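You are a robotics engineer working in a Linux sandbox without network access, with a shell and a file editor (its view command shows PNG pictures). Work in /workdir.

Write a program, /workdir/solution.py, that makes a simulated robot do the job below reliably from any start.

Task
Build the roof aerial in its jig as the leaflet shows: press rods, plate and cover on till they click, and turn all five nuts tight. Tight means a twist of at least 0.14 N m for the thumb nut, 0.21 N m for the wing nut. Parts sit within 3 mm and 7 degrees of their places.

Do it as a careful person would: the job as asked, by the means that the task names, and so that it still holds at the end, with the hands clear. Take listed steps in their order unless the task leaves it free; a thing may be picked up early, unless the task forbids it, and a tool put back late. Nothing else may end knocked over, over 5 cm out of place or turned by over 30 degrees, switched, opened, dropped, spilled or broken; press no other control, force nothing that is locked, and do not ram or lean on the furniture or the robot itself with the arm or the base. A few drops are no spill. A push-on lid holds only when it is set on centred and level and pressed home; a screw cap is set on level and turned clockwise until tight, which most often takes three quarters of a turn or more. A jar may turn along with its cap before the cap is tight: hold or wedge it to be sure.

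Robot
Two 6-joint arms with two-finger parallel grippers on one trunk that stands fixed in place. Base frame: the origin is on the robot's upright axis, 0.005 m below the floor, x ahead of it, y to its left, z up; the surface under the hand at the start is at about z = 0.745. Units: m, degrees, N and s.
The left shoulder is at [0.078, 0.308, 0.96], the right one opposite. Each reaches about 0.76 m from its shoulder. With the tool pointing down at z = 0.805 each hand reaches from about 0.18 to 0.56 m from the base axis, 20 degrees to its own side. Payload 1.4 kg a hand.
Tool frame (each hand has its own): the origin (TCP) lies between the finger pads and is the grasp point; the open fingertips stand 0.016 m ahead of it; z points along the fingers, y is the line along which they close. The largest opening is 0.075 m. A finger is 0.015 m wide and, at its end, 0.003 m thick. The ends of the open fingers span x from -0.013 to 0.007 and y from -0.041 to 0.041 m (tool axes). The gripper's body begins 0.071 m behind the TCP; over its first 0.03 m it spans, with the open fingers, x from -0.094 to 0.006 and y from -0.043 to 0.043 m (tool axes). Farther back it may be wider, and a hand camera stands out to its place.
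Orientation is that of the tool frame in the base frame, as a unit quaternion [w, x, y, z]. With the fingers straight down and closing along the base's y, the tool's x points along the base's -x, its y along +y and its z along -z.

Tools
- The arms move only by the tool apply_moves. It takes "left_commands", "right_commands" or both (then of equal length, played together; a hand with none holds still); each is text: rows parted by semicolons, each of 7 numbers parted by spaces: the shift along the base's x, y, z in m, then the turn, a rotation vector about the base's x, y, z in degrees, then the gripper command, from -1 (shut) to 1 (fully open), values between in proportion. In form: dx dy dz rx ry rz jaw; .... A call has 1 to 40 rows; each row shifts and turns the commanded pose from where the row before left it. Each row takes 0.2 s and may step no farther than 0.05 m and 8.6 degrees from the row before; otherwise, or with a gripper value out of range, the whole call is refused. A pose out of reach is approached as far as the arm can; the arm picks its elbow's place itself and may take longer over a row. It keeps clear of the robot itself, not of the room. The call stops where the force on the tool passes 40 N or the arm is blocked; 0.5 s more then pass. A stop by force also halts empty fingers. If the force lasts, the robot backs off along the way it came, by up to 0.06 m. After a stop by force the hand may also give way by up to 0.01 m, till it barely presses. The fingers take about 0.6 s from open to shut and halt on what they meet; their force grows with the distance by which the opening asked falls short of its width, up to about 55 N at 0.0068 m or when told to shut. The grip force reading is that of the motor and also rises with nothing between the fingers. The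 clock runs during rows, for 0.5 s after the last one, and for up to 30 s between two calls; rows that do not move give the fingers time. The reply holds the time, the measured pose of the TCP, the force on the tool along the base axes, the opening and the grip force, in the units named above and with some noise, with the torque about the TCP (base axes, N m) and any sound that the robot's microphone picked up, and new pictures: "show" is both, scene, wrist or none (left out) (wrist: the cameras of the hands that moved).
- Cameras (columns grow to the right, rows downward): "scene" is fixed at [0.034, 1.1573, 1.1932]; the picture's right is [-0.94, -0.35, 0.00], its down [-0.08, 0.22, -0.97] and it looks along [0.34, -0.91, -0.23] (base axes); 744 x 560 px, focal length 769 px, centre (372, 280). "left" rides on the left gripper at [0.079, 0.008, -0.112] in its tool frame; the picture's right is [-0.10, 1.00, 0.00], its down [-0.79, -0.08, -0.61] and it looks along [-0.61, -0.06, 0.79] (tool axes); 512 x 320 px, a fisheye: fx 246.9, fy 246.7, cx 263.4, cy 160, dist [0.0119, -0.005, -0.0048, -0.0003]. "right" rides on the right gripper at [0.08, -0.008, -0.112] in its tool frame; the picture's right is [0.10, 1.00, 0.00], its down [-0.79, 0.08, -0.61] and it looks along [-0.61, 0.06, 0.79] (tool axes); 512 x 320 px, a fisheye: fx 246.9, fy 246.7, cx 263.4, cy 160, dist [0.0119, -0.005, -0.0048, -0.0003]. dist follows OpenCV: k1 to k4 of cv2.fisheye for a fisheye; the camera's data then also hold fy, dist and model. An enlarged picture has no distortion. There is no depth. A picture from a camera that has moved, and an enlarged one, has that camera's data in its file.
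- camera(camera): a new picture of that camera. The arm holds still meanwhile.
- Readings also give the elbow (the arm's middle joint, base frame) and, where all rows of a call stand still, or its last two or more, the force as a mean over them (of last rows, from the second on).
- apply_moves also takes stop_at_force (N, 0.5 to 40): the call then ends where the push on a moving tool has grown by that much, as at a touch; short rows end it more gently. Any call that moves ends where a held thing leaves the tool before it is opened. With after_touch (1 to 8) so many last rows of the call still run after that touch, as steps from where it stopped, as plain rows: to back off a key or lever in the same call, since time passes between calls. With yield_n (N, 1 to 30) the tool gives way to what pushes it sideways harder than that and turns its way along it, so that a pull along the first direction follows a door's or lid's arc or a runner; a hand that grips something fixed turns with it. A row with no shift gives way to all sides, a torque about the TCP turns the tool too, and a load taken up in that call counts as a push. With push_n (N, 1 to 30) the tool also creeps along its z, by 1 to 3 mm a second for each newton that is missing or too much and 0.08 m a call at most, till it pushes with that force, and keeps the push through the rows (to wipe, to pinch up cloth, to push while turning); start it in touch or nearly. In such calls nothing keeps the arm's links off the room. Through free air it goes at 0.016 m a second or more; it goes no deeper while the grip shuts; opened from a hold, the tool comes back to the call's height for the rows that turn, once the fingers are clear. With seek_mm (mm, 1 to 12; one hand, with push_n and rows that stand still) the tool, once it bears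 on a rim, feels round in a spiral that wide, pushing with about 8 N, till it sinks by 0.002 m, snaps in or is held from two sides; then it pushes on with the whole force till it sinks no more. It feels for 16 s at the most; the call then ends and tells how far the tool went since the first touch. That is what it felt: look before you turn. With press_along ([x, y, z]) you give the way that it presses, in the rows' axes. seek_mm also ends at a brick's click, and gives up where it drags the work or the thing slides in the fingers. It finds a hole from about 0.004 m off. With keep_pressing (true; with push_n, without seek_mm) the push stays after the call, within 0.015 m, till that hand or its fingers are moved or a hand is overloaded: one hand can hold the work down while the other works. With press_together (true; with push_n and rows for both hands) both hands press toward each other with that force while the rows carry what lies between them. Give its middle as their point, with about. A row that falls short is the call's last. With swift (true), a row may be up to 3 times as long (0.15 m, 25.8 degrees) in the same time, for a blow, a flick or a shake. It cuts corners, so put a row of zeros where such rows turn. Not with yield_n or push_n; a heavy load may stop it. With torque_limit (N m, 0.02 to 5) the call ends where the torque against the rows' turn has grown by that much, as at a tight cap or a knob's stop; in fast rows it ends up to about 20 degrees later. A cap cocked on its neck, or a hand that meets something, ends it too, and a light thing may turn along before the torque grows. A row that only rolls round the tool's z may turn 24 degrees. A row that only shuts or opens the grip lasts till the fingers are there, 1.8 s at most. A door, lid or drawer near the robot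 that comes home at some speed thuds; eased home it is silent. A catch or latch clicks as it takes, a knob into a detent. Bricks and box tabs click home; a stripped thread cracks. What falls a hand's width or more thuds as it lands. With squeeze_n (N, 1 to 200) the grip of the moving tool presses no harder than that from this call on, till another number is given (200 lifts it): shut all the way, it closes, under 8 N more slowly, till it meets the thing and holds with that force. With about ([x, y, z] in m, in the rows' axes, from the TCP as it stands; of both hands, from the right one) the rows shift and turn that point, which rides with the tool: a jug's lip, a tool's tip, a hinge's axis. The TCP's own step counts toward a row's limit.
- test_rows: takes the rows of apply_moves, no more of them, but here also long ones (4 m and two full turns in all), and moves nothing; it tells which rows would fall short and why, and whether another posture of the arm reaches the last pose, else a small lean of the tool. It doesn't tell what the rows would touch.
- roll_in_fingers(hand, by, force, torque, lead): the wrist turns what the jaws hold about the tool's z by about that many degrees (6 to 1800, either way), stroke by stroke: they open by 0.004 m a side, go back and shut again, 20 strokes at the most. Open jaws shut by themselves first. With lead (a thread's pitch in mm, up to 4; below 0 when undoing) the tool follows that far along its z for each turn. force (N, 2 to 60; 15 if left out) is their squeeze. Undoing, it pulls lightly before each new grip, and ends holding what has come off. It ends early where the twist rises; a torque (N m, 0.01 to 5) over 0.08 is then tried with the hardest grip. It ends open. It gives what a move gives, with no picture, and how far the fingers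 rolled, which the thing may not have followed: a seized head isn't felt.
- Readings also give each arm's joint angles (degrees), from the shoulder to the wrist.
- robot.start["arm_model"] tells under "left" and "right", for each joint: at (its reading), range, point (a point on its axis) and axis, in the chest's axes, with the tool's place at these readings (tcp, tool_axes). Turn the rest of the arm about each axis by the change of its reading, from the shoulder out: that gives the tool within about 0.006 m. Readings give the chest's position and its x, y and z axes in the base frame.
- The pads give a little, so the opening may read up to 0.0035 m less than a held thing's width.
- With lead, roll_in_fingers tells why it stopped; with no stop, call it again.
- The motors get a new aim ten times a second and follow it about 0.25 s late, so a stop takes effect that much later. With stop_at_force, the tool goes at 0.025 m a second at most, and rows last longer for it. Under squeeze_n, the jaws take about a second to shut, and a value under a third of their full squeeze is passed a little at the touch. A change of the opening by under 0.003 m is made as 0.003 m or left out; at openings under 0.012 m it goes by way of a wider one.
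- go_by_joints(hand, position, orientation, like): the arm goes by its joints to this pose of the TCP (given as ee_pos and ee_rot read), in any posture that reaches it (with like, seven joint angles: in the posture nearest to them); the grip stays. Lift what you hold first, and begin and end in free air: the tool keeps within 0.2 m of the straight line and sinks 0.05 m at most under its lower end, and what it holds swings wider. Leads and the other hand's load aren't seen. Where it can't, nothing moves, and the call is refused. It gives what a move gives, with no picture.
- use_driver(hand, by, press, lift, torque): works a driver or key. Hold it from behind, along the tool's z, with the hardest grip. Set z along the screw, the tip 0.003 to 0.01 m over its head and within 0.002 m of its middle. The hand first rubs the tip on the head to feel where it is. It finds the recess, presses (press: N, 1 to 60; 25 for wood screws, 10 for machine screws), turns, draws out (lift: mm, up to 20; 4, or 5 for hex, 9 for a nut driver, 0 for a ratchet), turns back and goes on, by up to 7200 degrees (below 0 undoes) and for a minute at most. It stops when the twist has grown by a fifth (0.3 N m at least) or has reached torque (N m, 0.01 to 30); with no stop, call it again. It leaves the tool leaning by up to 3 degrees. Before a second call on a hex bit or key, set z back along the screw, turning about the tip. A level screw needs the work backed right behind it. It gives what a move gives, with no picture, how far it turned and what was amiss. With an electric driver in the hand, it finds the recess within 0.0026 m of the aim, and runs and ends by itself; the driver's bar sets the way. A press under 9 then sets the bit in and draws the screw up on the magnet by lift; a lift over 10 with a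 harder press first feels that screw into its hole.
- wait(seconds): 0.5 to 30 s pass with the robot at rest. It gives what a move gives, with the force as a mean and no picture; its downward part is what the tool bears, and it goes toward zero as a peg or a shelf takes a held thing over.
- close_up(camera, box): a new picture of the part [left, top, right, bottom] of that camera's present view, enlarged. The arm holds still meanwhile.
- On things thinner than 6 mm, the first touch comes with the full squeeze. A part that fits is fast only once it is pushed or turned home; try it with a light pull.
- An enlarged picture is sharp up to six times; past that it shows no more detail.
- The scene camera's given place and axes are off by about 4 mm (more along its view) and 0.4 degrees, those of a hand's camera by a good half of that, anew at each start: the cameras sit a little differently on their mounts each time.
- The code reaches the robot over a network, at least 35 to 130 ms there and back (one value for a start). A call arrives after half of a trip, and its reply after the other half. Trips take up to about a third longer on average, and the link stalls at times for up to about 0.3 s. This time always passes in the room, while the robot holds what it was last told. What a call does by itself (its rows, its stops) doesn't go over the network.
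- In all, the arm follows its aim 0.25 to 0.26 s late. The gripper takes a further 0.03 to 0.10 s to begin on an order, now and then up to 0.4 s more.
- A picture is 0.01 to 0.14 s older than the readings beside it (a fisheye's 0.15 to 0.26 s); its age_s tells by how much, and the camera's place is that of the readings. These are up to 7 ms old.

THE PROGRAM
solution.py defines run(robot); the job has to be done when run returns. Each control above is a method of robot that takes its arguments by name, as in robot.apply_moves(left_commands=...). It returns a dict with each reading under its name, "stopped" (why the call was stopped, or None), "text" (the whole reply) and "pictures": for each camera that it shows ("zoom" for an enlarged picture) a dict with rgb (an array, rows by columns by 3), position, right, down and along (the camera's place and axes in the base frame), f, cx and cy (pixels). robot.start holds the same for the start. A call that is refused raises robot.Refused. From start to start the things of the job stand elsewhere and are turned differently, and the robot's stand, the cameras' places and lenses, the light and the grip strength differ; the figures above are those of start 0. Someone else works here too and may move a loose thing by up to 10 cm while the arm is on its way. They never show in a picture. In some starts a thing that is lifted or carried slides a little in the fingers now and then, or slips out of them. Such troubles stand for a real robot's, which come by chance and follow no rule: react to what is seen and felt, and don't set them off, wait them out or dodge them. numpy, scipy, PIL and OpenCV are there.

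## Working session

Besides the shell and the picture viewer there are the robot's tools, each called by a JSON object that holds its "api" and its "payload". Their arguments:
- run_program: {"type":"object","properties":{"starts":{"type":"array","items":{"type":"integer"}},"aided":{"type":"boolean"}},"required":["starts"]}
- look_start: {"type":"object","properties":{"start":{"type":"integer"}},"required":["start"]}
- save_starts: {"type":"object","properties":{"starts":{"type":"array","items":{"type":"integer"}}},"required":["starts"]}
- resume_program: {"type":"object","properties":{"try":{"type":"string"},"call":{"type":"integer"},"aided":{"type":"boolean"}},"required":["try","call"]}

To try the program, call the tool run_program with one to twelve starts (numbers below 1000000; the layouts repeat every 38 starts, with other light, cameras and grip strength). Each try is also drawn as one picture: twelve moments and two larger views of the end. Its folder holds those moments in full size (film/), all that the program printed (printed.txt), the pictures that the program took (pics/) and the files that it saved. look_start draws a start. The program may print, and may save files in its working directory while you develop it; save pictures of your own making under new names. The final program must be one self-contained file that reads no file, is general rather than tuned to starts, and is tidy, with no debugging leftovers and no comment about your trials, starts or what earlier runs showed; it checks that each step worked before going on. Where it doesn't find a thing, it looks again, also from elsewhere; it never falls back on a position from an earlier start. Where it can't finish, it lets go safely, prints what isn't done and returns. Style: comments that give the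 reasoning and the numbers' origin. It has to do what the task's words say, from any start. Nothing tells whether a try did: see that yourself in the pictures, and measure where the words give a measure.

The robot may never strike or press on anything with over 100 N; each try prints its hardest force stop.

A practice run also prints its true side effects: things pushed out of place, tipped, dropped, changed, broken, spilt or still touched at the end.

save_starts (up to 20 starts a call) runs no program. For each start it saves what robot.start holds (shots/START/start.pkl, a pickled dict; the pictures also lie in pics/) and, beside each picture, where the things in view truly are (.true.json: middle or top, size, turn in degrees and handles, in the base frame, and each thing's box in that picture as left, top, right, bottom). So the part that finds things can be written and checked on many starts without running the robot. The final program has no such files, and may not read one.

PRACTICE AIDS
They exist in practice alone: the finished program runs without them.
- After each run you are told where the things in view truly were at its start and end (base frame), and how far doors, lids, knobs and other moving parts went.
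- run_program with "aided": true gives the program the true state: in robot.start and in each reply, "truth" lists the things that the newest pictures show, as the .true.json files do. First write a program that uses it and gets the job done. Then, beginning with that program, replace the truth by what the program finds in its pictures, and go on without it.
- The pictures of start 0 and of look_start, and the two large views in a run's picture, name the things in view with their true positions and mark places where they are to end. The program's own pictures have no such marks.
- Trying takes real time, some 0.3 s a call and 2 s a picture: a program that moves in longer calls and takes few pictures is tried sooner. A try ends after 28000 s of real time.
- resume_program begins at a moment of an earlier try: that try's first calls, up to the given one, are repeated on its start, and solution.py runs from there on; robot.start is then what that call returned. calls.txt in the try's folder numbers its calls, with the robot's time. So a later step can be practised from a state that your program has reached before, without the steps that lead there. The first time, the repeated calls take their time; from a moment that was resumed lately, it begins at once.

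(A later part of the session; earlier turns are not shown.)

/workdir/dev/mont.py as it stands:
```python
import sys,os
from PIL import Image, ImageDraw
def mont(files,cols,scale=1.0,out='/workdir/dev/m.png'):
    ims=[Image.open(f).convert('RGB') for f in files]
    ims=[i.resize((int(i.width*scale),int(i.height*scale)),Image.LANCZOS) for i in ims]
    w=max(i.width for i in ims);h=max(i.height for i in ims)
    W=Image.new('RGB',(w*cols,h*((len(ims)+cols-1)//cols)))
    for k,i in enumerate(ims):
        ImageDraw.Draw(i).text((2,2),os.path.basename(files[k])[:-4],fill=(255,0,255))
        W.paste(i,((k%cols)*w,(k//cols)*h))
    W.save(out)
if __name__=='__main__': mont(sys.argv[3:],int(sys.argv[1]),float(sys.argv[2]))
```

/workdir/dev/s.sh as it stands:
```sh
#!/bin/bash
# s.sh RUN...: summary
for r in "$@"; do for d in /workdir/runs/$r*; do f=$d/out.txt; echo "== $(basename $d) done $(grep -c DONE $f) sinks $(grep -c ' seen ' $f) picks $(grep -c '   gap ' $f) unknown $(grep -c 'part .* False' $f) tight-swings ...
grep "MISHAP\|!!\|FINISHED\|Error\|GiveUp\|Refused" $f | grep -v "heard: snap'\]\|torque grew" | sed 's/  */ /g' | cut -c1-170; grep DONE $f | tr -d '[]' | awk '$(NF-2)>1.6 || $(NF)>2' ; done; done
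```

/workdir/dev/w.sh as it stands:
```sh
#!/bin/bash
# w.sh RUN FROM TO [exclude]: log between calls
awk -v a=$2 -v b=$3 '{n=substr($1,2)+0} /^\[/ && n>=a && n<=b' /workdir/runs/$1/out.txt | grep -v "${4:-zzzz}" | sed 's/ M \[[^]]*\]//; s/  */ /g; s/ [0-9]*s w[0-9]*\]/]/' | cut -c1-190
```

{"api": "run_program", "payload": {"starts": [43,57,47,54], "aided": true}}

```text
start 43: the program ran to its end; ended at 1400 s after 963 calls; force stops 0; side effects: none; picture: runs/047_start43/film.png
truly, at the start (base frame, m): dipole loop middle [0.355, -0.446, 0.774], turned -95.0 degrees; balun board middle [0.542, 0.122, 0.775], turned -5.0 degrees; reflector grid middle [0.348, -0.525, 0.816], turned 85.0 degrees; nylon washer middle [0.292, -0.252, 0.77], turned -95.0 degrees; mast saddle middle [0.446, -0.327, 0.765], turned -95.0 degrees; mast strap middle [0.508, -0.332, 0.777], turned -95.0 degrees; short director rod middle [0.338, 0.317, 0.771], turned -95.0 degrees; short director rod middle [0.501, 0.226, 0.771], turned -95.0 degrees; medium director rod middle [0.332, 0.241, 0.771], turned -95.0 degrees; medium director rod middle [0.504, 0.263, 0.771], turned -95.0 degrees; medium director rod middle [0.342, 0.355, 0.771], turned -95.0 degrees; long director rod middle [0.335, 0.279, 0.771], turned -95.0 degrees; long director rod middle [0.62, 0.191, 0.766], turned -29.0 degrees; terminal plate middle [0.297, 0.17, 0.775], turned -145.0 degrees; thumb nut middle [0.447, -0.121, 0.766], turned -59.0 degrees; thumb nut middle [0.533, 0.029, 0.766], turned -148.0 degrees
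truly, at the end (base frame, m): dipole loop middle [0.383, -0.133, 0.813], turned -95.0 degrees; reflector grid middle [0.374, -0.227, 0.848], turned -96.0 degrees; nylon washer middle [0.372, -0.248, 0.81], turned -123.0 degrees; mast saddle middle [0.364, -0.334, 0.811], turned -95.0 degrees; mast strap middle [0.364, -0.333, 0.827], turned 85.0 degrees; short director rod middle [0.411, 0.172, 0.805], turned -96.0 degrees; short director rod middle [0.407, 0.134, 0.805], turned -96.0 degrees; medium director rod middle [0.4, 0.058, 0.805], turned -95.0 degrees; medium director rod middle [0.397, 0.02, 0.805], turned -96.0 degrees; medium director rod middle [0.404, 0.096, 0.805], turned -95.0 degrees; long director rod middle [0.393, -0.017, 0.805], turned -95.0 degrees; long director rod middle [0.39, -0.055, 0.805], turned 85.0 degrees; terminal plate middle [0.385, -0.111, 0.809], turned 85.0 degrees; terminal cover middle [0.385, -0.111, 0.824], turned 85.0 degrees; wing nut middle [0.372, -0.248, 0.827], turned -116.0 degrees; wing nut middle [0.367, -0.3, 0.835], turned 150.0 degrees
At the short rod: it has moved.
At the plate: the fingers missed it.
At the thumb nut: the fingers missed the nut.
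At the washer: the fingers missed it.
At the washer: the fingers missed it.
At the washer: it has slipped from the fingers.
At the washer: it has fallen.
At the washer: the fingers missed it.
At the washer: the fingers missed it.
At the wing nut: it has slipped from the fingers.
At the wing nut: it has fallen.
At the wing nut: the fingers missed it.

start 57: the program ran to its end; ended at 1254 s after 942 calls; force stops 0; side effects: none; picture: runs/047_start57/film.png
truly, at the start (base frame, m): dipole loop middle [0.509, -0.335, 0.76], turned -85.0 degrees; balun board middle [0.589, 0.257, 0.761], turned 5.0 degrees; reflector grid middle [0.516, -0.413, 0.802], turned 95.0 degrees; nylon washer middle [0.412, -0.156, 0.756], turned -85.0 degrees; mast saddle middle [0.577, -0.201, 0.751], turned -85.0 degrees; mast strap middle [0.638, -0.195, 0.763], turned -85.0 degrees; short director rod middle [0.354, 0.412, 0.757], turned -85.0 degrees; short director rod middle [0.651, 0.338, 0.752], turned -173.0 degrees; medium director rod middle [0.361, 0.337, 0.757], turned -85.0 degrees; medium director rod middle [0.527, 0.39, 0.757], turned -85.0 degrees; medium director rod middle [0.49, 0.488, 0.752], turned 74.0 degrees; long director rod middle [0.357, 0.374, 0.757], turned -85.0 degrees; long director rod middle [0.523, 0.428, 0.757], turned -85.0 degrees; terminal plate middle [0.343, 0.262, 0.761], turned 92.0 degrees; thumb nut middle [0.367, 0.187, 0.752], turned -167.0 degrees; thumb nut middle [0.42, 0.078, 0.752], turned -131.0 degrees
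truly, at the end (base frame, m): dipole loop middle [0.479, -0.022, 0.8], turned -84.0 degrees; balun board middle [0.477, 0.0, 0.806], turned -84.0 degrees; reflector grid middle [0.488, -0.116, 0.834], turned -85.0 degrees; nylon washer middle [0.49, -0.137, 0.796], turned -160.0 degrees; mast saddle middle [0.497, -0.222, 0.797], turned -85.0 degrees; mast strap middle [0.497, -0.222, 0.813], turned -85.0 degrees; short director rod middle [0.451, 0.283, 0.792], turned -85.0 degrees; short director rod middle [0.455, 0.245, 0.792], turned 95.0 degrees; medium director rod middle [0.458, 0.207, 0.792], turned -85.0 degrees; medium director rod middle [0.462, 0.17, 0.792], turned -85.0 degrees; medium director rod middle [0.465, 0.132, 0.792], turned -85.0 degrees; long director rod middle [0.472, 0.056, 0.792], turned -85.0 degrees; long director rod middle [0.469, 0.094, 0.792], turned -85.0 degrees; terminal plate middle [0.477, 0.0, 0.796], turned 96.0 degrees; thumb nut middle [0.457, -0.002, 0.813], turned -139.0 degrees; thumb nut middle [0.498, 0.002, 0.813], turned 107.0 degrees

start 47: the program ran to its end; ended at 1251 s after 931 calls; force stops 0; side effects: none; picture: runs/047_start47/film.png
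truly, at the start (base frame, m): dipole loop middle [0.452, -0.322, 0.771], turned -89.0 degrees; balun board middle [0.574, 0.263, 0.772], turned 1.0 degrees; reflector grid middle [0.453, -0.401, 0.813], turned 91.0 degrees; nylon washer middle [0.368, -0.137, 0.767], turned -89.0 degrees; mast saddle middle [0.529, -0.194, 0.762], turned -89.0 degrees; mast strap middle [0.591, -0.192, 0.773], turned -89.0 degrees; short director rod middle [0.35, 0.434, 0.768], turned -89.0 degrees; short director rod middle [0.522, 0.361, 0.768], turned -89.0 degrees; medium director rod middle [0.352, 0.358, 0.768], turned -89.0 degrees; medium director rod middle [0.521, 0.399, 0.768], turned -89.0 degrees; medium director rod middle [0.388, 0.475, 0.763], turned 78.0 degrees; long director rod middle [0.351, 0.396, 0.768], turned -89.0 degrees; long director rod middle [0.52, 0.437, 0.768], turned -89.0 degrees; terminal plate middle [0.305, 0.237, 0.772], turned 1.0 degrees; thumb nut middle [0.513, 0.104, 0.763], turned -91.0 degrees; thumb nut middle [0.409, 0.078, 0.763], turned -163.0 degrees
truly, at the end (base frame, m): dipole loop middle [0.445, -0.008, 0.81], turned -89.0 degrees; balun board middle [0.445, 0.015, 0.816], turned -89.0 degrees; reflector grid middle [0.446, -0.103, 0.845], turned -89.0 degrees; nylon washer middle [0.447, -0.123, 0.807], turned -163.0 degrees; mast saddle middle [0.448, -0.209, 0.808], turned 91.0 degrees; mast strap middle [0.448, -0.209, 0.823], turned -89.0 degrees; short director rod middle [0.438, 0.299, 0.802], turned -89.0 degrees; short director rod middle [0.439, 0.261, 0.802], turned -89.0 degrees; medium director rod middle [0.44, 0.223, 0.802], turned -89.0 degrees; medium director rod middle [0.44, 0.185, 0.802], turned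 -89.0 degrees; medium director rod middle [0.441, 0.147, 0.802], turned -89.0 degrees; long director rod middle [0.442, 0.109, 0.802], turned -89.0 degrees; long director rod middle [0.443, 0.071, 0.802], turned -89.0 degrees; terminal plate middle [0.444, 0.015, 0.806], turned 91.0 degrees; thumb nut middle [0.423, 0.014, 0.823], turned 17.0 degrees; thumb nut middle [0.465, 0.015, 0.823], turned -74.0 degrees
At the short rod: it lies otherwise than it seemed.
At the thumb nut: it has slipped from the fingers.
At the thumb nut: it has fallen.

start 54: the program ran to its end; ended at 1642 s after 1028 calls; force stops 0; side effects: none; picture: runs/047_start54/film.png
truly, at the start (base frame, m): dipole loop middle [0.388, -0.329, 0.777], turned -84.0 degrees; balun board middle [0.461, 0.264, 0.778], turned 6.0 degrees; reflector grid middle [0.396, -0.407, 0.819], turned 96.0 degrees; nylon washer middle [0.288, -0.151, 0.773], turned -84.0 degrees; mast saddle middle [0.454, -0.194, 0.768], turned -84.0 degrees; mast strap middle [0.515, -0.188, 0.78], turned -84.0 degrees; short director rod middle [0.224, 0.416, 0.774], turned -84.0 degrees; short director rod middle [0.522, 0.338, 0.769], turned -17.0 degrees; medium director rod middle [0.232, 0.341, 0.774], turned -84.0 degrees; medium director rod middle [0.397, 0.396, 0.774], turned -84.0 degrees; medium director rod middle [0.22, 0.454, 0.774], turned -84.0 degrees; long director rod middle [0.228, 0.378, 0.774], turned -84.0 degrees; long director rod middle [0.393, 0.434, 0.774], turned -84.0 degrees; terminal plate middle [0.219, 0.213, 0.778], turned -48.0 degrees; thumb nut middle [0.282, 0.052, 0.769], turned -32.0 degrees; thumb nut middle [0.407, 0.083, 0.769], turned -42.0 degrees
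truly, at the end (base frame, m): dipole loop middle [0.355, -0.016, 0.817], turned -84.0 degrees; balun board middle [0.351, 0.005, 0.823], turned 96.0 degrees; reflector grid middle [0.364, -0.11, 0.851], turned -83.0 degrees; nylon washer middle [0.366, -0.132, 0.813], turned -126.0 degrees; mast saddle middle [0.375, -0.217, 0.814], turned -84.0 degrees; mast strap middle [0.375, -0.217, 0.83], turned -84.0 degrees; short director rod middle [0.323, 0.288, 0.809], turned -84.0 degrees; short director rod middle [0.327, 0.25, 0.809], turned -84.0 degrees; medium director rod middle [0.338, 0.137, 0.809], turned -84.0 degrees; medium director rod middle [0.331, 0.212, 0.809], turned -84.0 degrees; medium director rod middle [0.334, 0.175, 0.809], turned -84.0 degrees; long director rod middle [0.346, 0.061, 0.809], turned -84.0 degrees; long director rod middle [0.342, 0.099, 0.809], turned -84.0 degrees; terminal plate middle [0.352, 0.006, 0.813], turned -84.0 degrees; thumb nut middle [0.331, 0.003, 0.83], turned -105.0 degrees; thumb nut middle [0.373, 0.008, 0.83], turned -85.0 degrees
At the medium rod: it has moved.
At the medium rod: the arm is stopped on its way.
At the medium rod: the fingers missed it.
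At the long rod: held like this, it can't be set on straight.
At the wing nut: it has shifted in the fingers.
At the wing nut: it has shifted in the fingers.
At the wing nut: it has shifted in the fingers.
At the wing nut: it lies otherwise than it seemed.
At the strap: it has slipped from the fingers.
At the strap: it has fallen.
```

```bash
cd /workdir/dev; ./s.sh 047
```

```text
== 047_start43 done 19 sinks 23 picks 33 unknown 0 tight-swings 2
[161 212s w382] MISHAP it has moved
[478 683s w1016] MISHAP the fingers missed it
[637 897s w1400] MISHAP the fingers missed the nut
[735 1036s w1722] MISHAP the fingers missed it
[742 1044s w1728] MISHAP the fingers missed it
[748 1050s w1738] !! apply_moves ['stopped in row 2 (right hand): the held thing left the tool; the commanded pose is now the measured one']
[748 1050s w1738] MISHAP it has slipped from the fingers
[749 1051s w1738] MISHAP it has fallen
[764 1073s w1767] MISHAP the fingers missed it
[771 1081s w1775] MISHAP the fingers missed it
[942 1312s w2182] !! apply_moves ['heard: thud', 'stopped in row 16 (right hand): the held thing left the tool; the commanded pose is now the measured one']
[942 1312s w2182] MISHAP it has slipped from the fingers
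[943 1313s w2184] MISHAP it has fallen
[963 1400s w2338] MISHAP the fingers missed it
 raise GiveUp("no finger reaches the " + self.thing.kind.name)
<run_path>.GiveUp: no finger reaches the wing nut
== 047_start47 done 20 sinks 24 picks 29 unknown 0 tight-swings 2
[92 123s w218] MISHAP it lies otherwise than it seemed
[573 741s w1049] !! apply_moves ['stopped in row 5 (right hand): the held thing left the tool; the commanded pose is now the measured one']
[573 741s w1049] MISHAP it has slipped from the fingers
[574 742s w1050] MISHAP it has fallen
[931 1251s w2044] FINISHED
== 047_start54 done 19 sinks 22 picks 36 unknown 0 tight-swings 9
[201 310s w492] MISHAP it has moved
[316 517s w751] !! apply_moves ["stopped in row 18 (right hand): the arm was blocked (arm near the robot's body); the commanded pose is now the measured one"]
[316 517s w751] !! caught [-0.3 -0. 0. 0. -0.1 0. ]
[319 521s w753] !! apply_moves ["right hand out of reach, approached as far as the arm can: row 3 (row 3: the arm would meet the robot's body; short by 0.005 m and 0.0 de
[319 521s w753] !! caught [-0.3 -0. 0. 0. -0.1 -0.1]
[322 524s w756] !! apply_moves ["right hand out of reach, approached as far as the arm can: row 2 (row 2: the arm would meet the robot's body; short by 0.003 m and 0.0 de
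[322 524s w756] !! caught [-0.3 -0. 0. -0. 0. -0.1]
[323 525s w756] MISHAP the arm is stopped on its way
[329 537s w766] !! apply_moves ["left hand out of reach, approached as far as the arm can: row 1 (row 1: the arm would meet the robot's body; short by 0.006 m and 1.0 deg
[330 538s w766] !! apply_moves ["left hand out of reach, approached as far as the arm can: row 1 (row 1: the arm would meet the robot's body; short by 0.015 m and 1.0 deg
[331 538s w767] !! apply_moves ["left hand out of reach, approached as far as the arm can: row 1 (row 1: the arm would meet the robot's body; short by 0.015 m and 1.0 deg
[332 539s w767] !! apply_moves ["left hand out of reach, approached as far as the arm can: row 1 (row 1: the arm would meet the robot's body; short by 0.015 m and 1.0 deg
[333 540s w768] !! apply_moves ["left hand out of reach, approached as far as the arm can: row 1 (row 1: the arm would meet the robot's body; short by 0.015 m and 1.0 deg
[334 541s w768] !! apply_moves ["left hand out of reach, approached as far as the arm can: row 1 (row 1: the arm would meet the robot's body; short by 0.014 m and 1.0 deg
[335 542s w769] !! apply_moves ["left hand out of reach, approached as far as the arm can: row 1 (row 1: the arm would meet the robot's body; short by 0.014 m and 1.0 deg
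[336 543s w769] !! apply_moves ["left hand out of reach, approached as far as the arm can: row 1 (row 1: the arm would meet the robot's body; short by 0.009 m and 1.0 deg
[337 543s w770] !! apply_moves ["left hand out of reach, approached as far as the arm can: row 1 (row 1: the arm would meet the robot's body; short by 0.011 m and 1.0 deg
[338 544s w770] !! apply_moves ["left hand out of reach, approached as far as the arm can: row 1 (row 1: the arm would meet the robot's body; short by 0.013 m and 1.0 deg
[339 545s w771] !! apply_moves ["left hand out of reach, approached as far as the arm can: row 1 (row 1: the arm would meet the robot's body; short by 0.013 m and 1.0 deg
[342 548s w773] MISHAP the fingers missed it
[455 723s w1004] MISHAP held like this, it can't be set on straight
[803 1236s w1942] MISHAP it has shifted in the fingers
[823 1278s w1992] MISHAP it has shifted in the fingers
[844 1320s w2050] MISHAP it has shifted in the fingers
[855 1345s w2104] MISHAP it lies otherwise than it seemed
[947 1493s w2346] !! apply_moves ['stopped in row 7 (right hand): the held thing left the tool; the commanded pose is now the measured one']
[947 1493s w2346] MISHAP it has slipped from the fingers
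[948 1494s w2346] MISHAP it has fallen
 raise GiveUp("no finger reaches the " + self.thing.kind.name)
<run_path>.GiveUp: no finger reaches the wing nut
== 047_start57 done 20 sinks 27 picks 28 unknown 0 tight-swings 2
[579 779s w1168] !! apply_moves ["left hand out of reach, approached as far as the arm can: row 1 (row 1: the arm can't take that pose from this posture; short by 0.0 m a
[942 1254s w2145] FINISHED
```

```bash
cd /workdir/dev; ./w.sh 047_start43 925 970 "jig\|swing" | cut -c1-170 | tail -42; echo; ./w.sh 047_start54 1020 1030 "jig\|swing" | cut -c1-170 | tail -8; grep "plan wing" ../runs/047_start54/out.txt | sed 's/  */ /g' | cut -c1-190
```

```text
[926] fit 451 r wing nut held sc 0.74 len 135 d [0.7 0. 0.2] [-0.2 -0.2 0.4] sur 0.92
[928] fit 452 r wing nut held sc 0.75 len 135 d [ 0. 0.4 -1.3] [-0.4 0. -0.5] sur 1.28
[931] settle 1 [0.5 0.4 0.1]
[931] down [ 0.5 0.4 0.2 0.2 -0.1 -0.1] F [-0.4, 0.8, -0.8] gap 31.7
[934] fit 453 r wing nut sc 0.5 len 175 d [ 0.3 -3.8 -0.1] [-0. 0. 0.3] sur None
[934] blob 454 [ 75. -268.] 0 None [('wing nut', 0.78, 170, 88, 0)]
[934] fit 455 r wing nut sc 0.5 len 175 d [ 0.3 -3.8 -0.1] [-0. 0. 0.3] sur None
[934] plan wing nut 5.45 right via [ 75.5 -263.4 10.3] -> [-135. 201.5 6.7] up 118 88 w 9.3 tip [0. 2.7 4.7] lean 28 2
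[936] fit 456 r wing nut sc 0.79 len 169 d [-0.4 -0.2 -0.2] [ 0. -0.1 0.5] sur 1.02
[937] settle 0 [-0.7 -1.1 -1.6]
[938] settle 0 [-0.1 -1. -0.7]
[939] gap 7.9 9.3 54.9
[939] lift [0. 0. 3.] [ 0. 0. 41.]
[941] fit 457 r wing nut held sc 0.74 len 53 d [ 0.3 -0.1 0.3] [-0.2 0.2 0.3] sur 0.57
[942] !! apply_moves ['heard: thud', 'stopped in row 16 (right hand): the held thing left the tool; the commanded pose is now the measured one']
[942] MISHAP it has slipped from the fingers
[943] MISHAP it has fallen
[943] aim left [-37.5 74. 8. ] -0.13 [-50.6 36.5 73.2 61.1 7.4 45.2] 0.0
[950] blob 459 [-50. 74.] 0 None [('wing nut', 0.73, 126, 69, 0)]
[950] blob 460 [-50. 74.] 1 None [('wing nut', 0.75, 125, 68, 0)]
[950] blob 461 [-50. 74.] 2 None [('wing nut', 0.62, 124, 66, 18)]
[952] fit 463 l wing nut sc 0.78 len 125 d [-0.1 -0. 0.2] [0.1 0. 0. ] sur 0.24
[952] plan wing nut 17.33 right via [-60.4 80.7 16.8] -> [ 79.5 -254.9 10.9] up 119 119 w 24.63 tip [ 5.9 -4.8 4.8] lean 11 11
[956] fit 464 r wing nut sc 0.69 len 127 d [ 1.7 1. -4.1] [-0.4 -0.7 -1.3] sur 2.74
[958] settle 1 [0.4 0.8 0.1]
[960] settle 1 [0.1 1.2 0.2]
[961] gap 12.2 24.63 55.2
[963] MISHAP the fingers missed it
[963] plan wing nut NONE [-58.7 81.3 13.2 88.6 91.7 54.4]
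[963] Traceback (most recent call last):

[1023] settle 0 [-0.8 1.7 -0.3]
[1024] settle 0 [-0.5 0.7 -0.3]
[1024] down [-0.5 0.7 -0.3] [0.2, -0.2, -0.4]
[1026] twist 180.0 179.8 [-0.9 -0.1 -0.4] [0.6, 0.9, -0.4] Mz 0.05 31.7
[1028] DONE wing nut [0.5 4.9 0.2]
[1028] STEP 19 wing nut
[1028] plan wing nut NONE [ 75.2 350.7 18.4 -169.9 -45.3 1.8]
[1028] Traceback (most recent call last):
[421 666s w937] plan wing nut NONE [-122.8 -66. 6.7 34.9 -104. -107.6]
[421 666s w942] plan wing nut 5.18 right via [-122.8 -66. 6.7] -> [ 40.3 -286.2 6.7] up 88 88 w 9.3 tip [0. 2.7 4.7] lean 2 2
[441 700s w982] plan wing nut 3.96 right via [ 38.3 -284.9 6.7] -> [ 65. -408. 2.8] up 88 25 w 32.6 tip [ 0. -3.8 12.6] lean 18 45
[441 700s w984] plan wing nut 3.96 right via [ 38.3 -284.9 6.7] -> [ 65. -408. 2.8] up 88 25 w 32.6 tip [ 0. -3.8 12.6] lean 18 45
[500 778s w1079] plan wing nut NONE [-139.1 -91.4 6.8 86. -24.5 -25. ]
[500 778s w1087] plan wing nut 5.68 left via [-139.1 -91.4 6.8] -> [-43.2 436.7 6.7] up 88 88 w 9.3 tip [0. 2.7 4.7] lean 2 2
[517 811s w1121] plan wing nut 5.0 left via [-42.2 436.9 6.7] -> [125. 442. 2.8] up 88 25 w 32.6 tip [ 0. -3.5 12. ] lean 28 35
[517 811s w1127] plan wing nut 5.0 left via [-42.2 436.9 6.7] -> [125. 442. 2.8] up 88 25 w 32.6 tip [ 0. -3.5 12. ] lean 28 35
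[517 811s w1129] plan wing nut NONE [-25.3 -83.8 6.7 84.4 -30.4 -31.5]
[517 811s w1136] plan wing nut 6.37 left via [-25.3 -83.8 6.7] -> [135. 442. 3.8] up 88 35 w 32.6 tip [ 0. -3.9 13.3] lean 8 45
[535 858s w1179] plan wing nut 2.38 left via [134.1 443.4 0. ] -> [-135. 62. 0.] up 0 0 w 32.6 tip [ 0. 0. 10.] lean 0 0
[790 1211s w1915] plan wing nut 4.33 left via [-42.2 436.9 6.7] -> [-125. 52. 3.8] up 88 35 w 32.6 tip [ 0. -1.7 13. ] lean 28 25
[790 1211s w1915] plan wing nut 1.92 left final [134.4 443.4 0. ] -> [ 0. -142.1 62. ] up 0 0 w 32.6 tip [ 0. -1.4 10.2] lean 20 20
[790 1211s w1916] plan wing nut 3.92 right via [ 37.3 -285. 6.7] -> [ 65. -408. 2.8] up 88 25 w 32.6 tip [ 0. -3.8 12.6] lean 18 45
[812 1254s w1967] plan wing nut 4.99 left via [-42.2 436.9 6.7] -> [135. 42. 2.8] up 88 25 w 32.6 tip [ 0. -3.5 12. ] lean 28 35
[812 1254s w1967] plan wing nut 2.43 left final [ 56.6 423.3 0. ] -> [ 0. -142.1 62. ] up 0 0 w 32.6 tip [ 0. -1.4 10.2] lean 20 20
[812 1254s w1968] plan wing nut 4.01 right via [ 37.3 -285. 6.7] -> [ 65. -408. 2.8] up 88 25 w 32.6 tip [ 0. -3.8 12.6] lean 18 45
[832 1295s w2023] plan wing nut 5.09 left via [-42.3 436.9 6.7] -> [125. 152. 2.8] up 88 25 w 32.6 tip [ 0. -3.5 12. ] lean 28 35
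[832 1295s w2023] plan wing nut 2.9 left final [ 76.1 341.3 0. ] -> [ 0. -142.1 62. ] up 0 0 w 32.6 tip [ 0. -1.4 10.2] lean 20 20
[832 1295s w2025] plan wing nut 4.03 right via [ 37.3 -285. 6.7] -> [ 65. -408. 2.8] up 88 25 w 32.6 tip [ 0. -3.8 12.6] lean 18 45
[853 1337s w2083] plan wing nut 5.1 left via [-42.2 436.9 6.7] -> [125. 152. 2.8] up 88 25 w 32.6 tip [ 0. -3.5 12. ] lean 28 35
[853 1337s w2084] plan wing nut 2.97 left final [ 74.7 352.5 0. ] -> [ 0. -142.1 62. ] up 0 0 w 32.6 tip [ 0. 2. 10.5] lean 30 30
[853 1337s w2085] plan wing nut 4.04 right via [ 37.3 -284.9 6.7] -> [ 65. -408. 2.8] up 88 25 w 32.6 tip [ 0. -3.8 12.6] lean 18 45
[855 1345s w2109] plan wing nut 5.1 left via [-42.2 436.9 6.7] -> [125. 152. 2.8] up 88 25 w 32.6 tip [ 0. -3.5 12. ] lean 28 35
[855 1345s w2116] plan wing nut NONE [ 75.2 350.8 18.4 -169.9 -45.3 1.8]
[855 1345s w2118] plan wing nut 4.04 right via [ 37.3 -284.9 6.7] -> [ 65. -408. 2.8] up 88 25 w 32.6 tip [ 0. -3.8 12.6] lean 18 45
[875 1400s w2172] plan wing nut 1.17 right final [ 65.4 -408.8 0. ] -> [ 0. -142.1 62. ] up 0 0 w 32.6 tip [ 0. 0. 10.] lean 0 0
[977 1555s w2457] plan wing nut 4.74 left via [-42.3 436.8 6.7] -> [135. 42. 2.8] up 88 25 w 32.6 tip [ 0. -3.5 12. ] lean 28 35
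[977 1555s w2465] plan wing nut NONE [ 75.2 350.7 18.4 -169.9 -45.3 1.8]
[995 1590s w2499] plan wing nut 2.12 left final [134.7 43.5 0. ] -> [ 0. -194.1 71. ] up 0 0 w 32.6 tip [ 0. -2. 10.5] lean 30 30
[1028 1642s w2625] plan wing nut NONE [ 75.2 350.7 18.4 -169.9 -45.3 1.8]
```

```bash
cd /workdir/dev; cat src/70_plan.py
```

```text
# ----------------------------------------------------------------------------
# Choosing arms and grips. A part that lies on its side or too far off is first
# set down on the mat, once or twice, till one grip suits both it and its seat.
# ----------------------------------------------------------------------------

STANDOFF = 38  # mm short of a grip, from where the camera sees the part past the fingers
Move = namedtuple("Move", "arm grip target final")


class Planner:
    """Plans for one part. The parts of the coming steps count as standing in their seats."""

    def __init__(self, bench, thing, seats=(), coming=()):
        self.bench, self.thing, self.seats, self.coming = bench, thing, list(seats), coming
        self.cloud = np.vstack([bench.cloud(but=thing)] + [at(s.seat, bench.kinds[s.kind].shape.cloud) for s in coming])
        self.grips = list(thing.kind.grips)

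    def opening(self, arm, P, grip):
        """How wide to open round the part at pose P, and a cost for how tight it is there."""
        bench, T = self.bench, P @ grip.T
        corners = at(P, self.thing.shape.corners)
        # Past the mat's edge a part lies lower, and so may the fingers.
        floor = min(0, at(P, self.thing.shape.middle)[2] - 8) if corners[:, 2].min() < -2 else 0
        cloud = self.cloud[norm(self.cloud - T[:3, 3], axis=1) < 230]
        back = T @ shift(0, 0, -STANDOFF)
        if all(bench.elbow_room(arm, W, self.cloud) > 0 for W in (T, back)):
            shut = bench.clearance(T, grip.width, cloud, floor)
            if shut > 0 and bench.clearance(back, grip.width + 14, cloud, floor) > 3:
                for side, cost in ((7, 0), (4.5, 0.15), (3, 0.5)):
                    room = min(shut, bench.clearance(T, grip.width + 2 * side, cloud, floor))
                    if room > (0 if side == 3 else min(shut - 0.3, 1.5)):
                        return min(grip.width + 2 * side, WIDEST), cost + 0.5 * np.exp(-room / 1.5)
        return grip.width + 6, np.inf

    def pick_cost(self, arm, grip):
        """A cost for how tight it is to grip the part where it lies, infinite if it couldn't be drawn away."""
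        P = self.thing.pose()
        cost = self.opening(arm, P, grip)[1]
        free = np.isfinite(cost) and self.bench.way_out(P @ grip.T, grip.width, self.cloud, self.thing, -0.5)
        return cost if free else np.inf

    def costs(self, poses, allowed=True):
        """By pose of the part, arm and grip: how awkward it is for the arm alone."""
        grips = np.array([g.T for g in self.grips])
        own = np.array([g.cost for g in self.grips])
        table = np.full((len(poses), 2, len(grips)), np.inf, np.float32)
        hands = np.array([at(g.T, hand_points(round(g.width) + 5)) for g in self.grips])
        above = {}
        for row, P in zip(table, poses):
            key = tuple(P[2].round(3))
            if key not in above:
                floor = min(0, at(P, self.thing.shape.corners)[:, 2].min())
                above[key] = np.flatnonzero(((hands @ P[2, :3]).min(1) + P[2, 3] > floor) & allowed)
            T = P @ grips[above[key]]
            raised = shift(0, 0, STANDOFF) @ T @ shift(0, 0, -8)
            lean = np.arccos(-T[:, 2, 2].clip(-1, 1)) / RAD
            # What has gone wrong once is done a little differently the next time.
            stale = sum(0.5 * np.exp(-(((T - W) / [0.7, 0.7, 0.7, 25]) ** 2).sum((1, 2))) for W in self.bench.tried)
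            for cells, arm in zip(row, self.bench.arms):
                cells[above[key]] = (0.5 + stale + own[above[key]] / 2 + (lean / 55) ** 2 + lean / 200
                                     + np.maximum(self.bench.reach_cost(arm, T),
                                                  self.bench.reach_cost(arm, raised)))
        return table.reshape(len(poses), -1)

    def odd_grips(self, draws=300000):
        """Grips that reach the part as it lies, for when none of the usual ones does.

        Some are the usual ones, turned and shifted a little; the others are drawn wholly at random.
        """
        P, kind = self.thing.pose(), self.thing.kind
        random = np.random.default_rng(0)
        varied = []
        for k in random.integers(len(kind.grips), size=draws // 10):
            grip, (yaw, *jitter) = kind.grips[k], random.uniform(-1, 1, 7) * [15 * kind.is_round, 1, 0, 1, 7, 5, 0]
            T = turn(Z * yaw) @ grip.T @ shift(0, 0, 12) @ nudge(np.array(jitter)) @ shift(0, 0, -12)
            varied.append(Grip(T, grip.width, grip.cost + 0.3 + abs(jitter[3]) / 5, False))
        T = np.tile(np.eye(4), (draws, 1, 1))
        T[:, :3, :3] = Rotation.random(draws, random).as_matrix()
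        on_blade = random.uniform([-5, 0, 7], [4, 0, 13.5], (draws, 3))
        T[:, :3, 3] = random.choice(kind.shape.cloud, draws) - np.einsum("nij,nj->ni", T[:, :3, :3], on_blade)
        T = T[((P @ T)[:, 2, :3] @ PALM.corners.T).min(1) + (P @ T)[:, 2, 3] > 5]
        for arm in self.bench.arms:
            strain = self.bench.reach_cost(arm, P @ [grip.T for grip in varied])
            for grips in (map(kind.closed, itertools.compress(varied, np.isfinite(strain))),
                          map(kind.holding, T[np.isfinite(self.bench.reach_cost(arm, P @ T))][:6000])):
                grips = sorted(filter(None, grips), key=lambda grip: grip.cost)
                yield from itertools.islice((g for g in grips if np.isfinite(self.pick_cost(arm, g))), 60)

    def spots(self, odd_rests=()):
        """Poses in which the part may be let go on the mat, and for each the one it then takes."""
        bench, kind = self.bench, self.thing.kind
        pitch, corner = 5, -MAT - 150
        cells = np.mgrid[corner[0]:-corner[0]:pitch, corner[1]:-corner[1]:pitch].transpose(1, 2, 0)
        free = KDTree(np.r_[self.cloud, bench.rests][:, :2]).query(cells)[0]
        free = np.minimum(free, (MAT - abs(cells)).min(2) + 20)
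        grid = cells[::2, ::2][(abs(cells[::2, ::2]) < MAT - 20).all(2)]
        # A hand is freest 370 mm from its shoulder, and away from the trunk.
        strain = [(abs(norm(grid - arm.stand()[:2, 3], axis=1) - 370) - 40).clip(0) for arm in bench.arms]
        strain = np.array(strain + [np.maximum(*strain)]) + (300 - at(bench.stand.value, grid @ np.eye(2, 3))[:, 0]).clip(0)
        poses, becomes = [], []
        rests = kind.rests if self.thing.holder or self.thing.pose()[2, 2] < 0.9 else kind.rests[:1]
        for yaw, (k, rest) in itertools.product(range(0, 360, 30), enumerate([*rests, *odd_rests])):
            ground = turn(Z * yaw) @ shift(*-at(rest, kind.shape.middle) * [1, 1, 0])
            outline = thinned(at(ground @ rest, kind.shape.cloud)[:, :2], 10)
            room = free[tuple(((grid[:, None] + outline - corner) / pitch).round().astype(int).T)].min(0)
            chosen = set()
            for merit in np.where(room > 12, room.clip(None, 50) - 0.2 * strain, -np.inf):
                for _ in range(4):
                    chosen |= {merit.argmax()} if np.isfinite(merit.max()) else set()
                    merit[norm(grid - grid[merit.argmax()], axis=1) < 70] = -np.inf
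            for spot, lying in itertools.product(grid[list(chosen)], [rest] + kind.leanings * (k == 0)):
                becomes.append(len(poses) if lying is rest else becomes[-1])
                poses.append(shift(*spot) @ ground @ lying)
        return poses, becomes

    def route(self, spots=(), becomes=(), early=False):
        """The cost and the first move of the cheapest way to a seat.

        If early, that move is made before the coming steps, and so ends on the mat.
        Nearness to other things is slow to check, so that is done only along the way
        that looks cheapest, till one stands up to it.
        """
        thing, count = self.thing, len(self.grips)
        poses = [thing.pose(), *self.seats, *spots]
        first = 1 + len(self.seats)
        table = np.vstack([self.costs(poses[:1]), self.costs(self.seats, np.array([g.fits for g in self.grips]))]
                          + ([self.costs(spots)] if spots else []))
        becomes = np.r_[np.arange(first), np.array(becomes, int) + first]
        for row in np.flatnonzero(becomes != np.arange(len(poses))):
            table[row] += 0.25 + (angle(poses[row][:3, 2], Z) / 40) ** 4
        checked = np.zeros(table.shape, bool)
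        useful = np.flatnonzero(np.isfinite(table[1:]).any(0))
        if not len(useful):
            return np.inf, None
        table, checked = table[:, useful], checked[:, useful]

        now = Planner(self.bench, thing) if early else self

        def hold(column):
            side, index = divmod(useful[column], count)
            return self.bench.arms[side], self.grips[index]

        for _ in range(2000):
            # togo[k]: the cost from each pose to a seat in at most k moves.
            togo, held = [np.where((np.arange(len(poses)) < first) & (np.arange(len(poses)) > 0), 0, np.inf)], []
            for k in range(4 if spots else 1):
                if early and k == 3:
                    togo[-1][:first] = np.inf
                open_rows = np.isfinite(togo[-1][becomes])
                held.append((table[open_rows] + togo[-1][becomes][open_rows, None].astype(np.float32)).min(0))
                togo.append(np.minimum(togo[-1], (table + held[-1]).min(1)))
                cost, togo[-1][0] = togo[-1][0], np.inf
            if not np.isfinite(cost):
                break
            row, cells = 0, []
            for after, carrying in zip(togo[-2::-1], held[::-1]):
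                columns = np.argsort(table[row] + carrying)[:4]
                cells += [(row, c) for c in columns[::-1]]
                row = (table[:, columns[0]] + after[becomes]).argmin()
                cells.append((row, columns[0]))
                if row < first:
                    break
                row = becomes[row]
            if all(checked[cell] for cell in cells):
                row, column = cells[min(4, len(useful))]
                return cost, Move(*hold(column), poses[row], row < first)
            for row, column in cells:
                if not checked[row, column] and np.isfinite(table[row, column]):
                    arm, grip = hold(column)
                    table[row, column] += self.opening(arm, poses[row], grip)[1] if row else now.pick_cost(arm, grip)
                checked[row, column] = True
        return np.inf, None

    def nearest_spot(self):
        """The handiest pose on the mat for the part as it is held."""
        arm = self.thing.holder
        grip = Grip(inv(self.thing.place.value), arm.gap + 1, 0, False)
        self.grips = [grip]
        spots, _ = self.spots()
        # If the fingers reach below it, it has to fall the last bit.
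        for height in (0, 4, 8, 16):
            poses = shift(0, 0, height) @ spots
            costs = self.costs(poses)[:, self.bench.arms.index(arm)]
            for k in np.argsort(costs)[:np.isfinite(costs).sum()]:
                if np.isfinite(self.opening(arm, poses[k], grip)[1]):
                    return poses[k]
        raise GiveUp("no room to put down the " + self.thing.kind.name)

    def pushes(self):
        """Shifts by which the part can slide to more open ground, the best first."""
        thing, merits = self.thing, {}
        own, others, ground = at(thing.pose(), thing.shape.cloud), KDTree(self.cloud), KDTree(self.cloud[:, :2])
        least = min(others.query(own)[0].min(), 2)
        for a in range(0, 360, 15):
            for far in range(0, 90, 4):
                moved = own + far * level(a)
                if far > 4 and (others.query(moved)[0].min() < least or (abs(moved.mean(0)[:2]) > MAT - 20).any()):
                    break
                room = ground.query(moved[:, :2])[0].clip(0, 30)
                strain = min(abs(norm(moved.mean(0)[:2] - arm.stand()[:2, 3]) - 370) for arm in self.bench.arms)
                merits[a, far] = room.mean() + room.min() - (strain / 45) ** 2 - far / 10
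        return [far * level(a) for a, far in sorted(merits, key=merits.get, reverse=True)
                if far % 12 == 0 and merits[a, far] > merits[0, 0] + 2]

    def next_push(self):
        """An arm, a pose of its shut fingers behind the part, and the shift that pushes that into the open."""
        bench, own = self.bench, at(self.thing.pose(), self.thing.shape.cloud)
        cloud = self.cloud[norm(self.cloud - self.thing.middle(), axis=1) < 330]
        low = own[:, 2].min() + min(np.ptp(own[:, 2]) / 3, 4)
        turns = np.array([turn(Z * yaw) @ turn(Y * (180 + pitch)) @ turn(X * roll) @ shift(0, 0, -FINGERTIP)
                          for yaw in range(0, 360, 15) for pitch in range(-45, 46, 15) for roll in range(-60, 61, 20)])
        turns[:, 2, 3] = low - (turns[:, 2, :3] @ hand_points(0)[hand_points(0)[:, 2] > 0].T).min(1)
        for way in self.pushes():
            middle, ahead = self.thing.middle() * [1, 1, 0], unit(way)
            astern = (own - middle)[abs((own - middle) @ np.cross(Z, ahead)) < 8] @ ahead
            poses = shift(*middle + ahead * (astern.min(initial=0) - 9)) @ turns
            costs = np.array([bench.reach_cost(arm, poses) + bench.reach_cost(arm, shift(*way) @ poses)
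                              for arm in bench.arms]) + 2 * poses[:, 2, 2]
            for side, k in sorted(np.argwhere(np.isfinite(costs)), key=lambda cell: costs[tuple(cell)]):
                arm, T = bench.arms[side], poses[k]
                sweep = [shift(*way * t) @ T for t in (0, 1, 0.5, 0.25, 0.75)] + [T @ shift(0, 0, -15)]
                if (all(bench.clearance(W, 0, points, -1) > 1 for points in (cloud[::15], cloud) for W in sweep)
                        and bench.clearance(T, 0, own, -99) > 1 and bench.elbow_room(arm, T, cloud) > 0):
                    return arm, T, way
        raise GiveUp("no finger reaches the " + self.thing.kind.name)

    def next_move(self, early=False):
        cost, move = (np.inf, None) if early else self.route()
        # Two moves cost about 3 at the least.
        if cost > 3.5:
            cost, move = self.route(*self.spots(), early)
            if not move and not self.thing.holder and (early or not self.coming):
                self.grips += Planner(self.bench, self.thing).odd_grips()
                # Some of these can only put the part down the same way up as it lies now.
                as_it_lies = self.thing.kind.grounded(turn(rotvec(self.thing.pose())))
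                cost, move = self.route(*self.spots([as_it_lies]), early)
        DEV.plan(self, cost, move)  #dev
        return cost, move
```

```bash
cd /workdir/dev; ./w.sh 047_start54 795 856 "swing\|plan\|settle\|lift" | cut -c1-130 | awk 'NR<22 || NR>44'; cd ../runs/047_start54; python ../../dev/mont.py 4 0.6 f0799* f080[0-3]*wing* f085[2-5]*wing*; ls f0799* f080[0-3]*wing* f085[2-5]*wing*
```

```text
[797] gap 31.7 32.6 49.9
[799] fit 362 l wing nut held sc 0.72 len 132 d [-1. 2. 1.5] [-1.4 -0.6 -0.4] sur 2.23
[801] fit 363 l jig sc 0.39 len 37 d [-0.9 0.4 0.5] [0. 0. 0.] sur None
[801] fit 364 l washer sc 0.0 len 2 d [-0. 0. 0.1] [ 0.4 -0. 12.9] sur None
[801] fit 365 l reflector sc 0.71 len 381 d [-0.2 4.2 -1.2] [-0.6 0.9 1.1] sur 5.15
[801] fit 366 l wing nut held sc 0.0 len 2 d [-0. -1.4 -0.4] [-13.7 0.1 -0.1] sur None
[802] fit 367 l wing nut held sc 0.0 len 2 d [-0. -1.3 -0.3] [-13.2 0.1 -0.1] sur None
[803] fit 368 l wing nut held sc 0.0 len 2 d [-0.7 -5.2 8.9] [26.6 -2.2 -1.3] sur None
[803] MISHAP it has shifted in the fingers
[805] fit 369 l wing nut held sc 0.75 len 134 d [-0.8 0.7 2.2] [-0.5 -0.2 -0.3] sur 0.43
[809] down [ 2.7 0.5 2.2 0.2 -0.5 -0.2] F [2.4, 0.7, 3.6] gap 31.7
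[812] fit 370 l wing nut sc 0.68 len 173 d [1.6 1.4 0.2] [-0. -0. 0.5] sur 0.98
[814] fit 371 l wing nut sc 0.72 len 175 d [ 0.6 -1. 0.6] [-0.1 -0.1 -0.1] sur 2.49
[817] gap 31.7 32.6 49.6
[819] fit 372 l wing nut held sc 0.74 len 132 d [-1.3 0.9 1.1] [-0.8 -1.8 0.2] sur 1.79
[821] fit 373 l jig sc 0.45 len 37 d [-0.9 -0.1 0.8] [-0. 0. -0.] sur 1.23
[821] fit 374 l washer sc 0.0 len 2 d [-2. 0.2 1.5] [0.3 0.3 0.2] sur None
[821] fit 375 l reflector sc 0.71 len 392 d [ 0.4 3.2 -2.1] [-0.1 0.2 0.9] sur 5.33
[821] fit 376 l wing nut held sc 0.0 len 8 d [-0. -0.1 0.1] [-0.1 0. 0. ] sur None
[822] fit 377 l wing nut held sc 0.0 len 8 d [-0. -0.1 0. ] [-0.2 -0. -0. ] sur None
[823] fit 378 l wing nut held sc 0.0 len 6 d [-1.3 0.6 0.8] [ 7.3 1.5 -0.4] sur None
f0799_362_wingnut.jpg
f0801_366_wingnut.jpg
f0802_367_wingnut.jpg
f0803_368_wingnut.jpg
f0853_390_wingnut.jpg
f0855_391_wingnut.jpg
f0855_392_B59wingnut.jpg
f0855_393_B63wingnut.jpg
f0855_394_B70wingnut.jpg
f0855_395_wingnut.jpg
```

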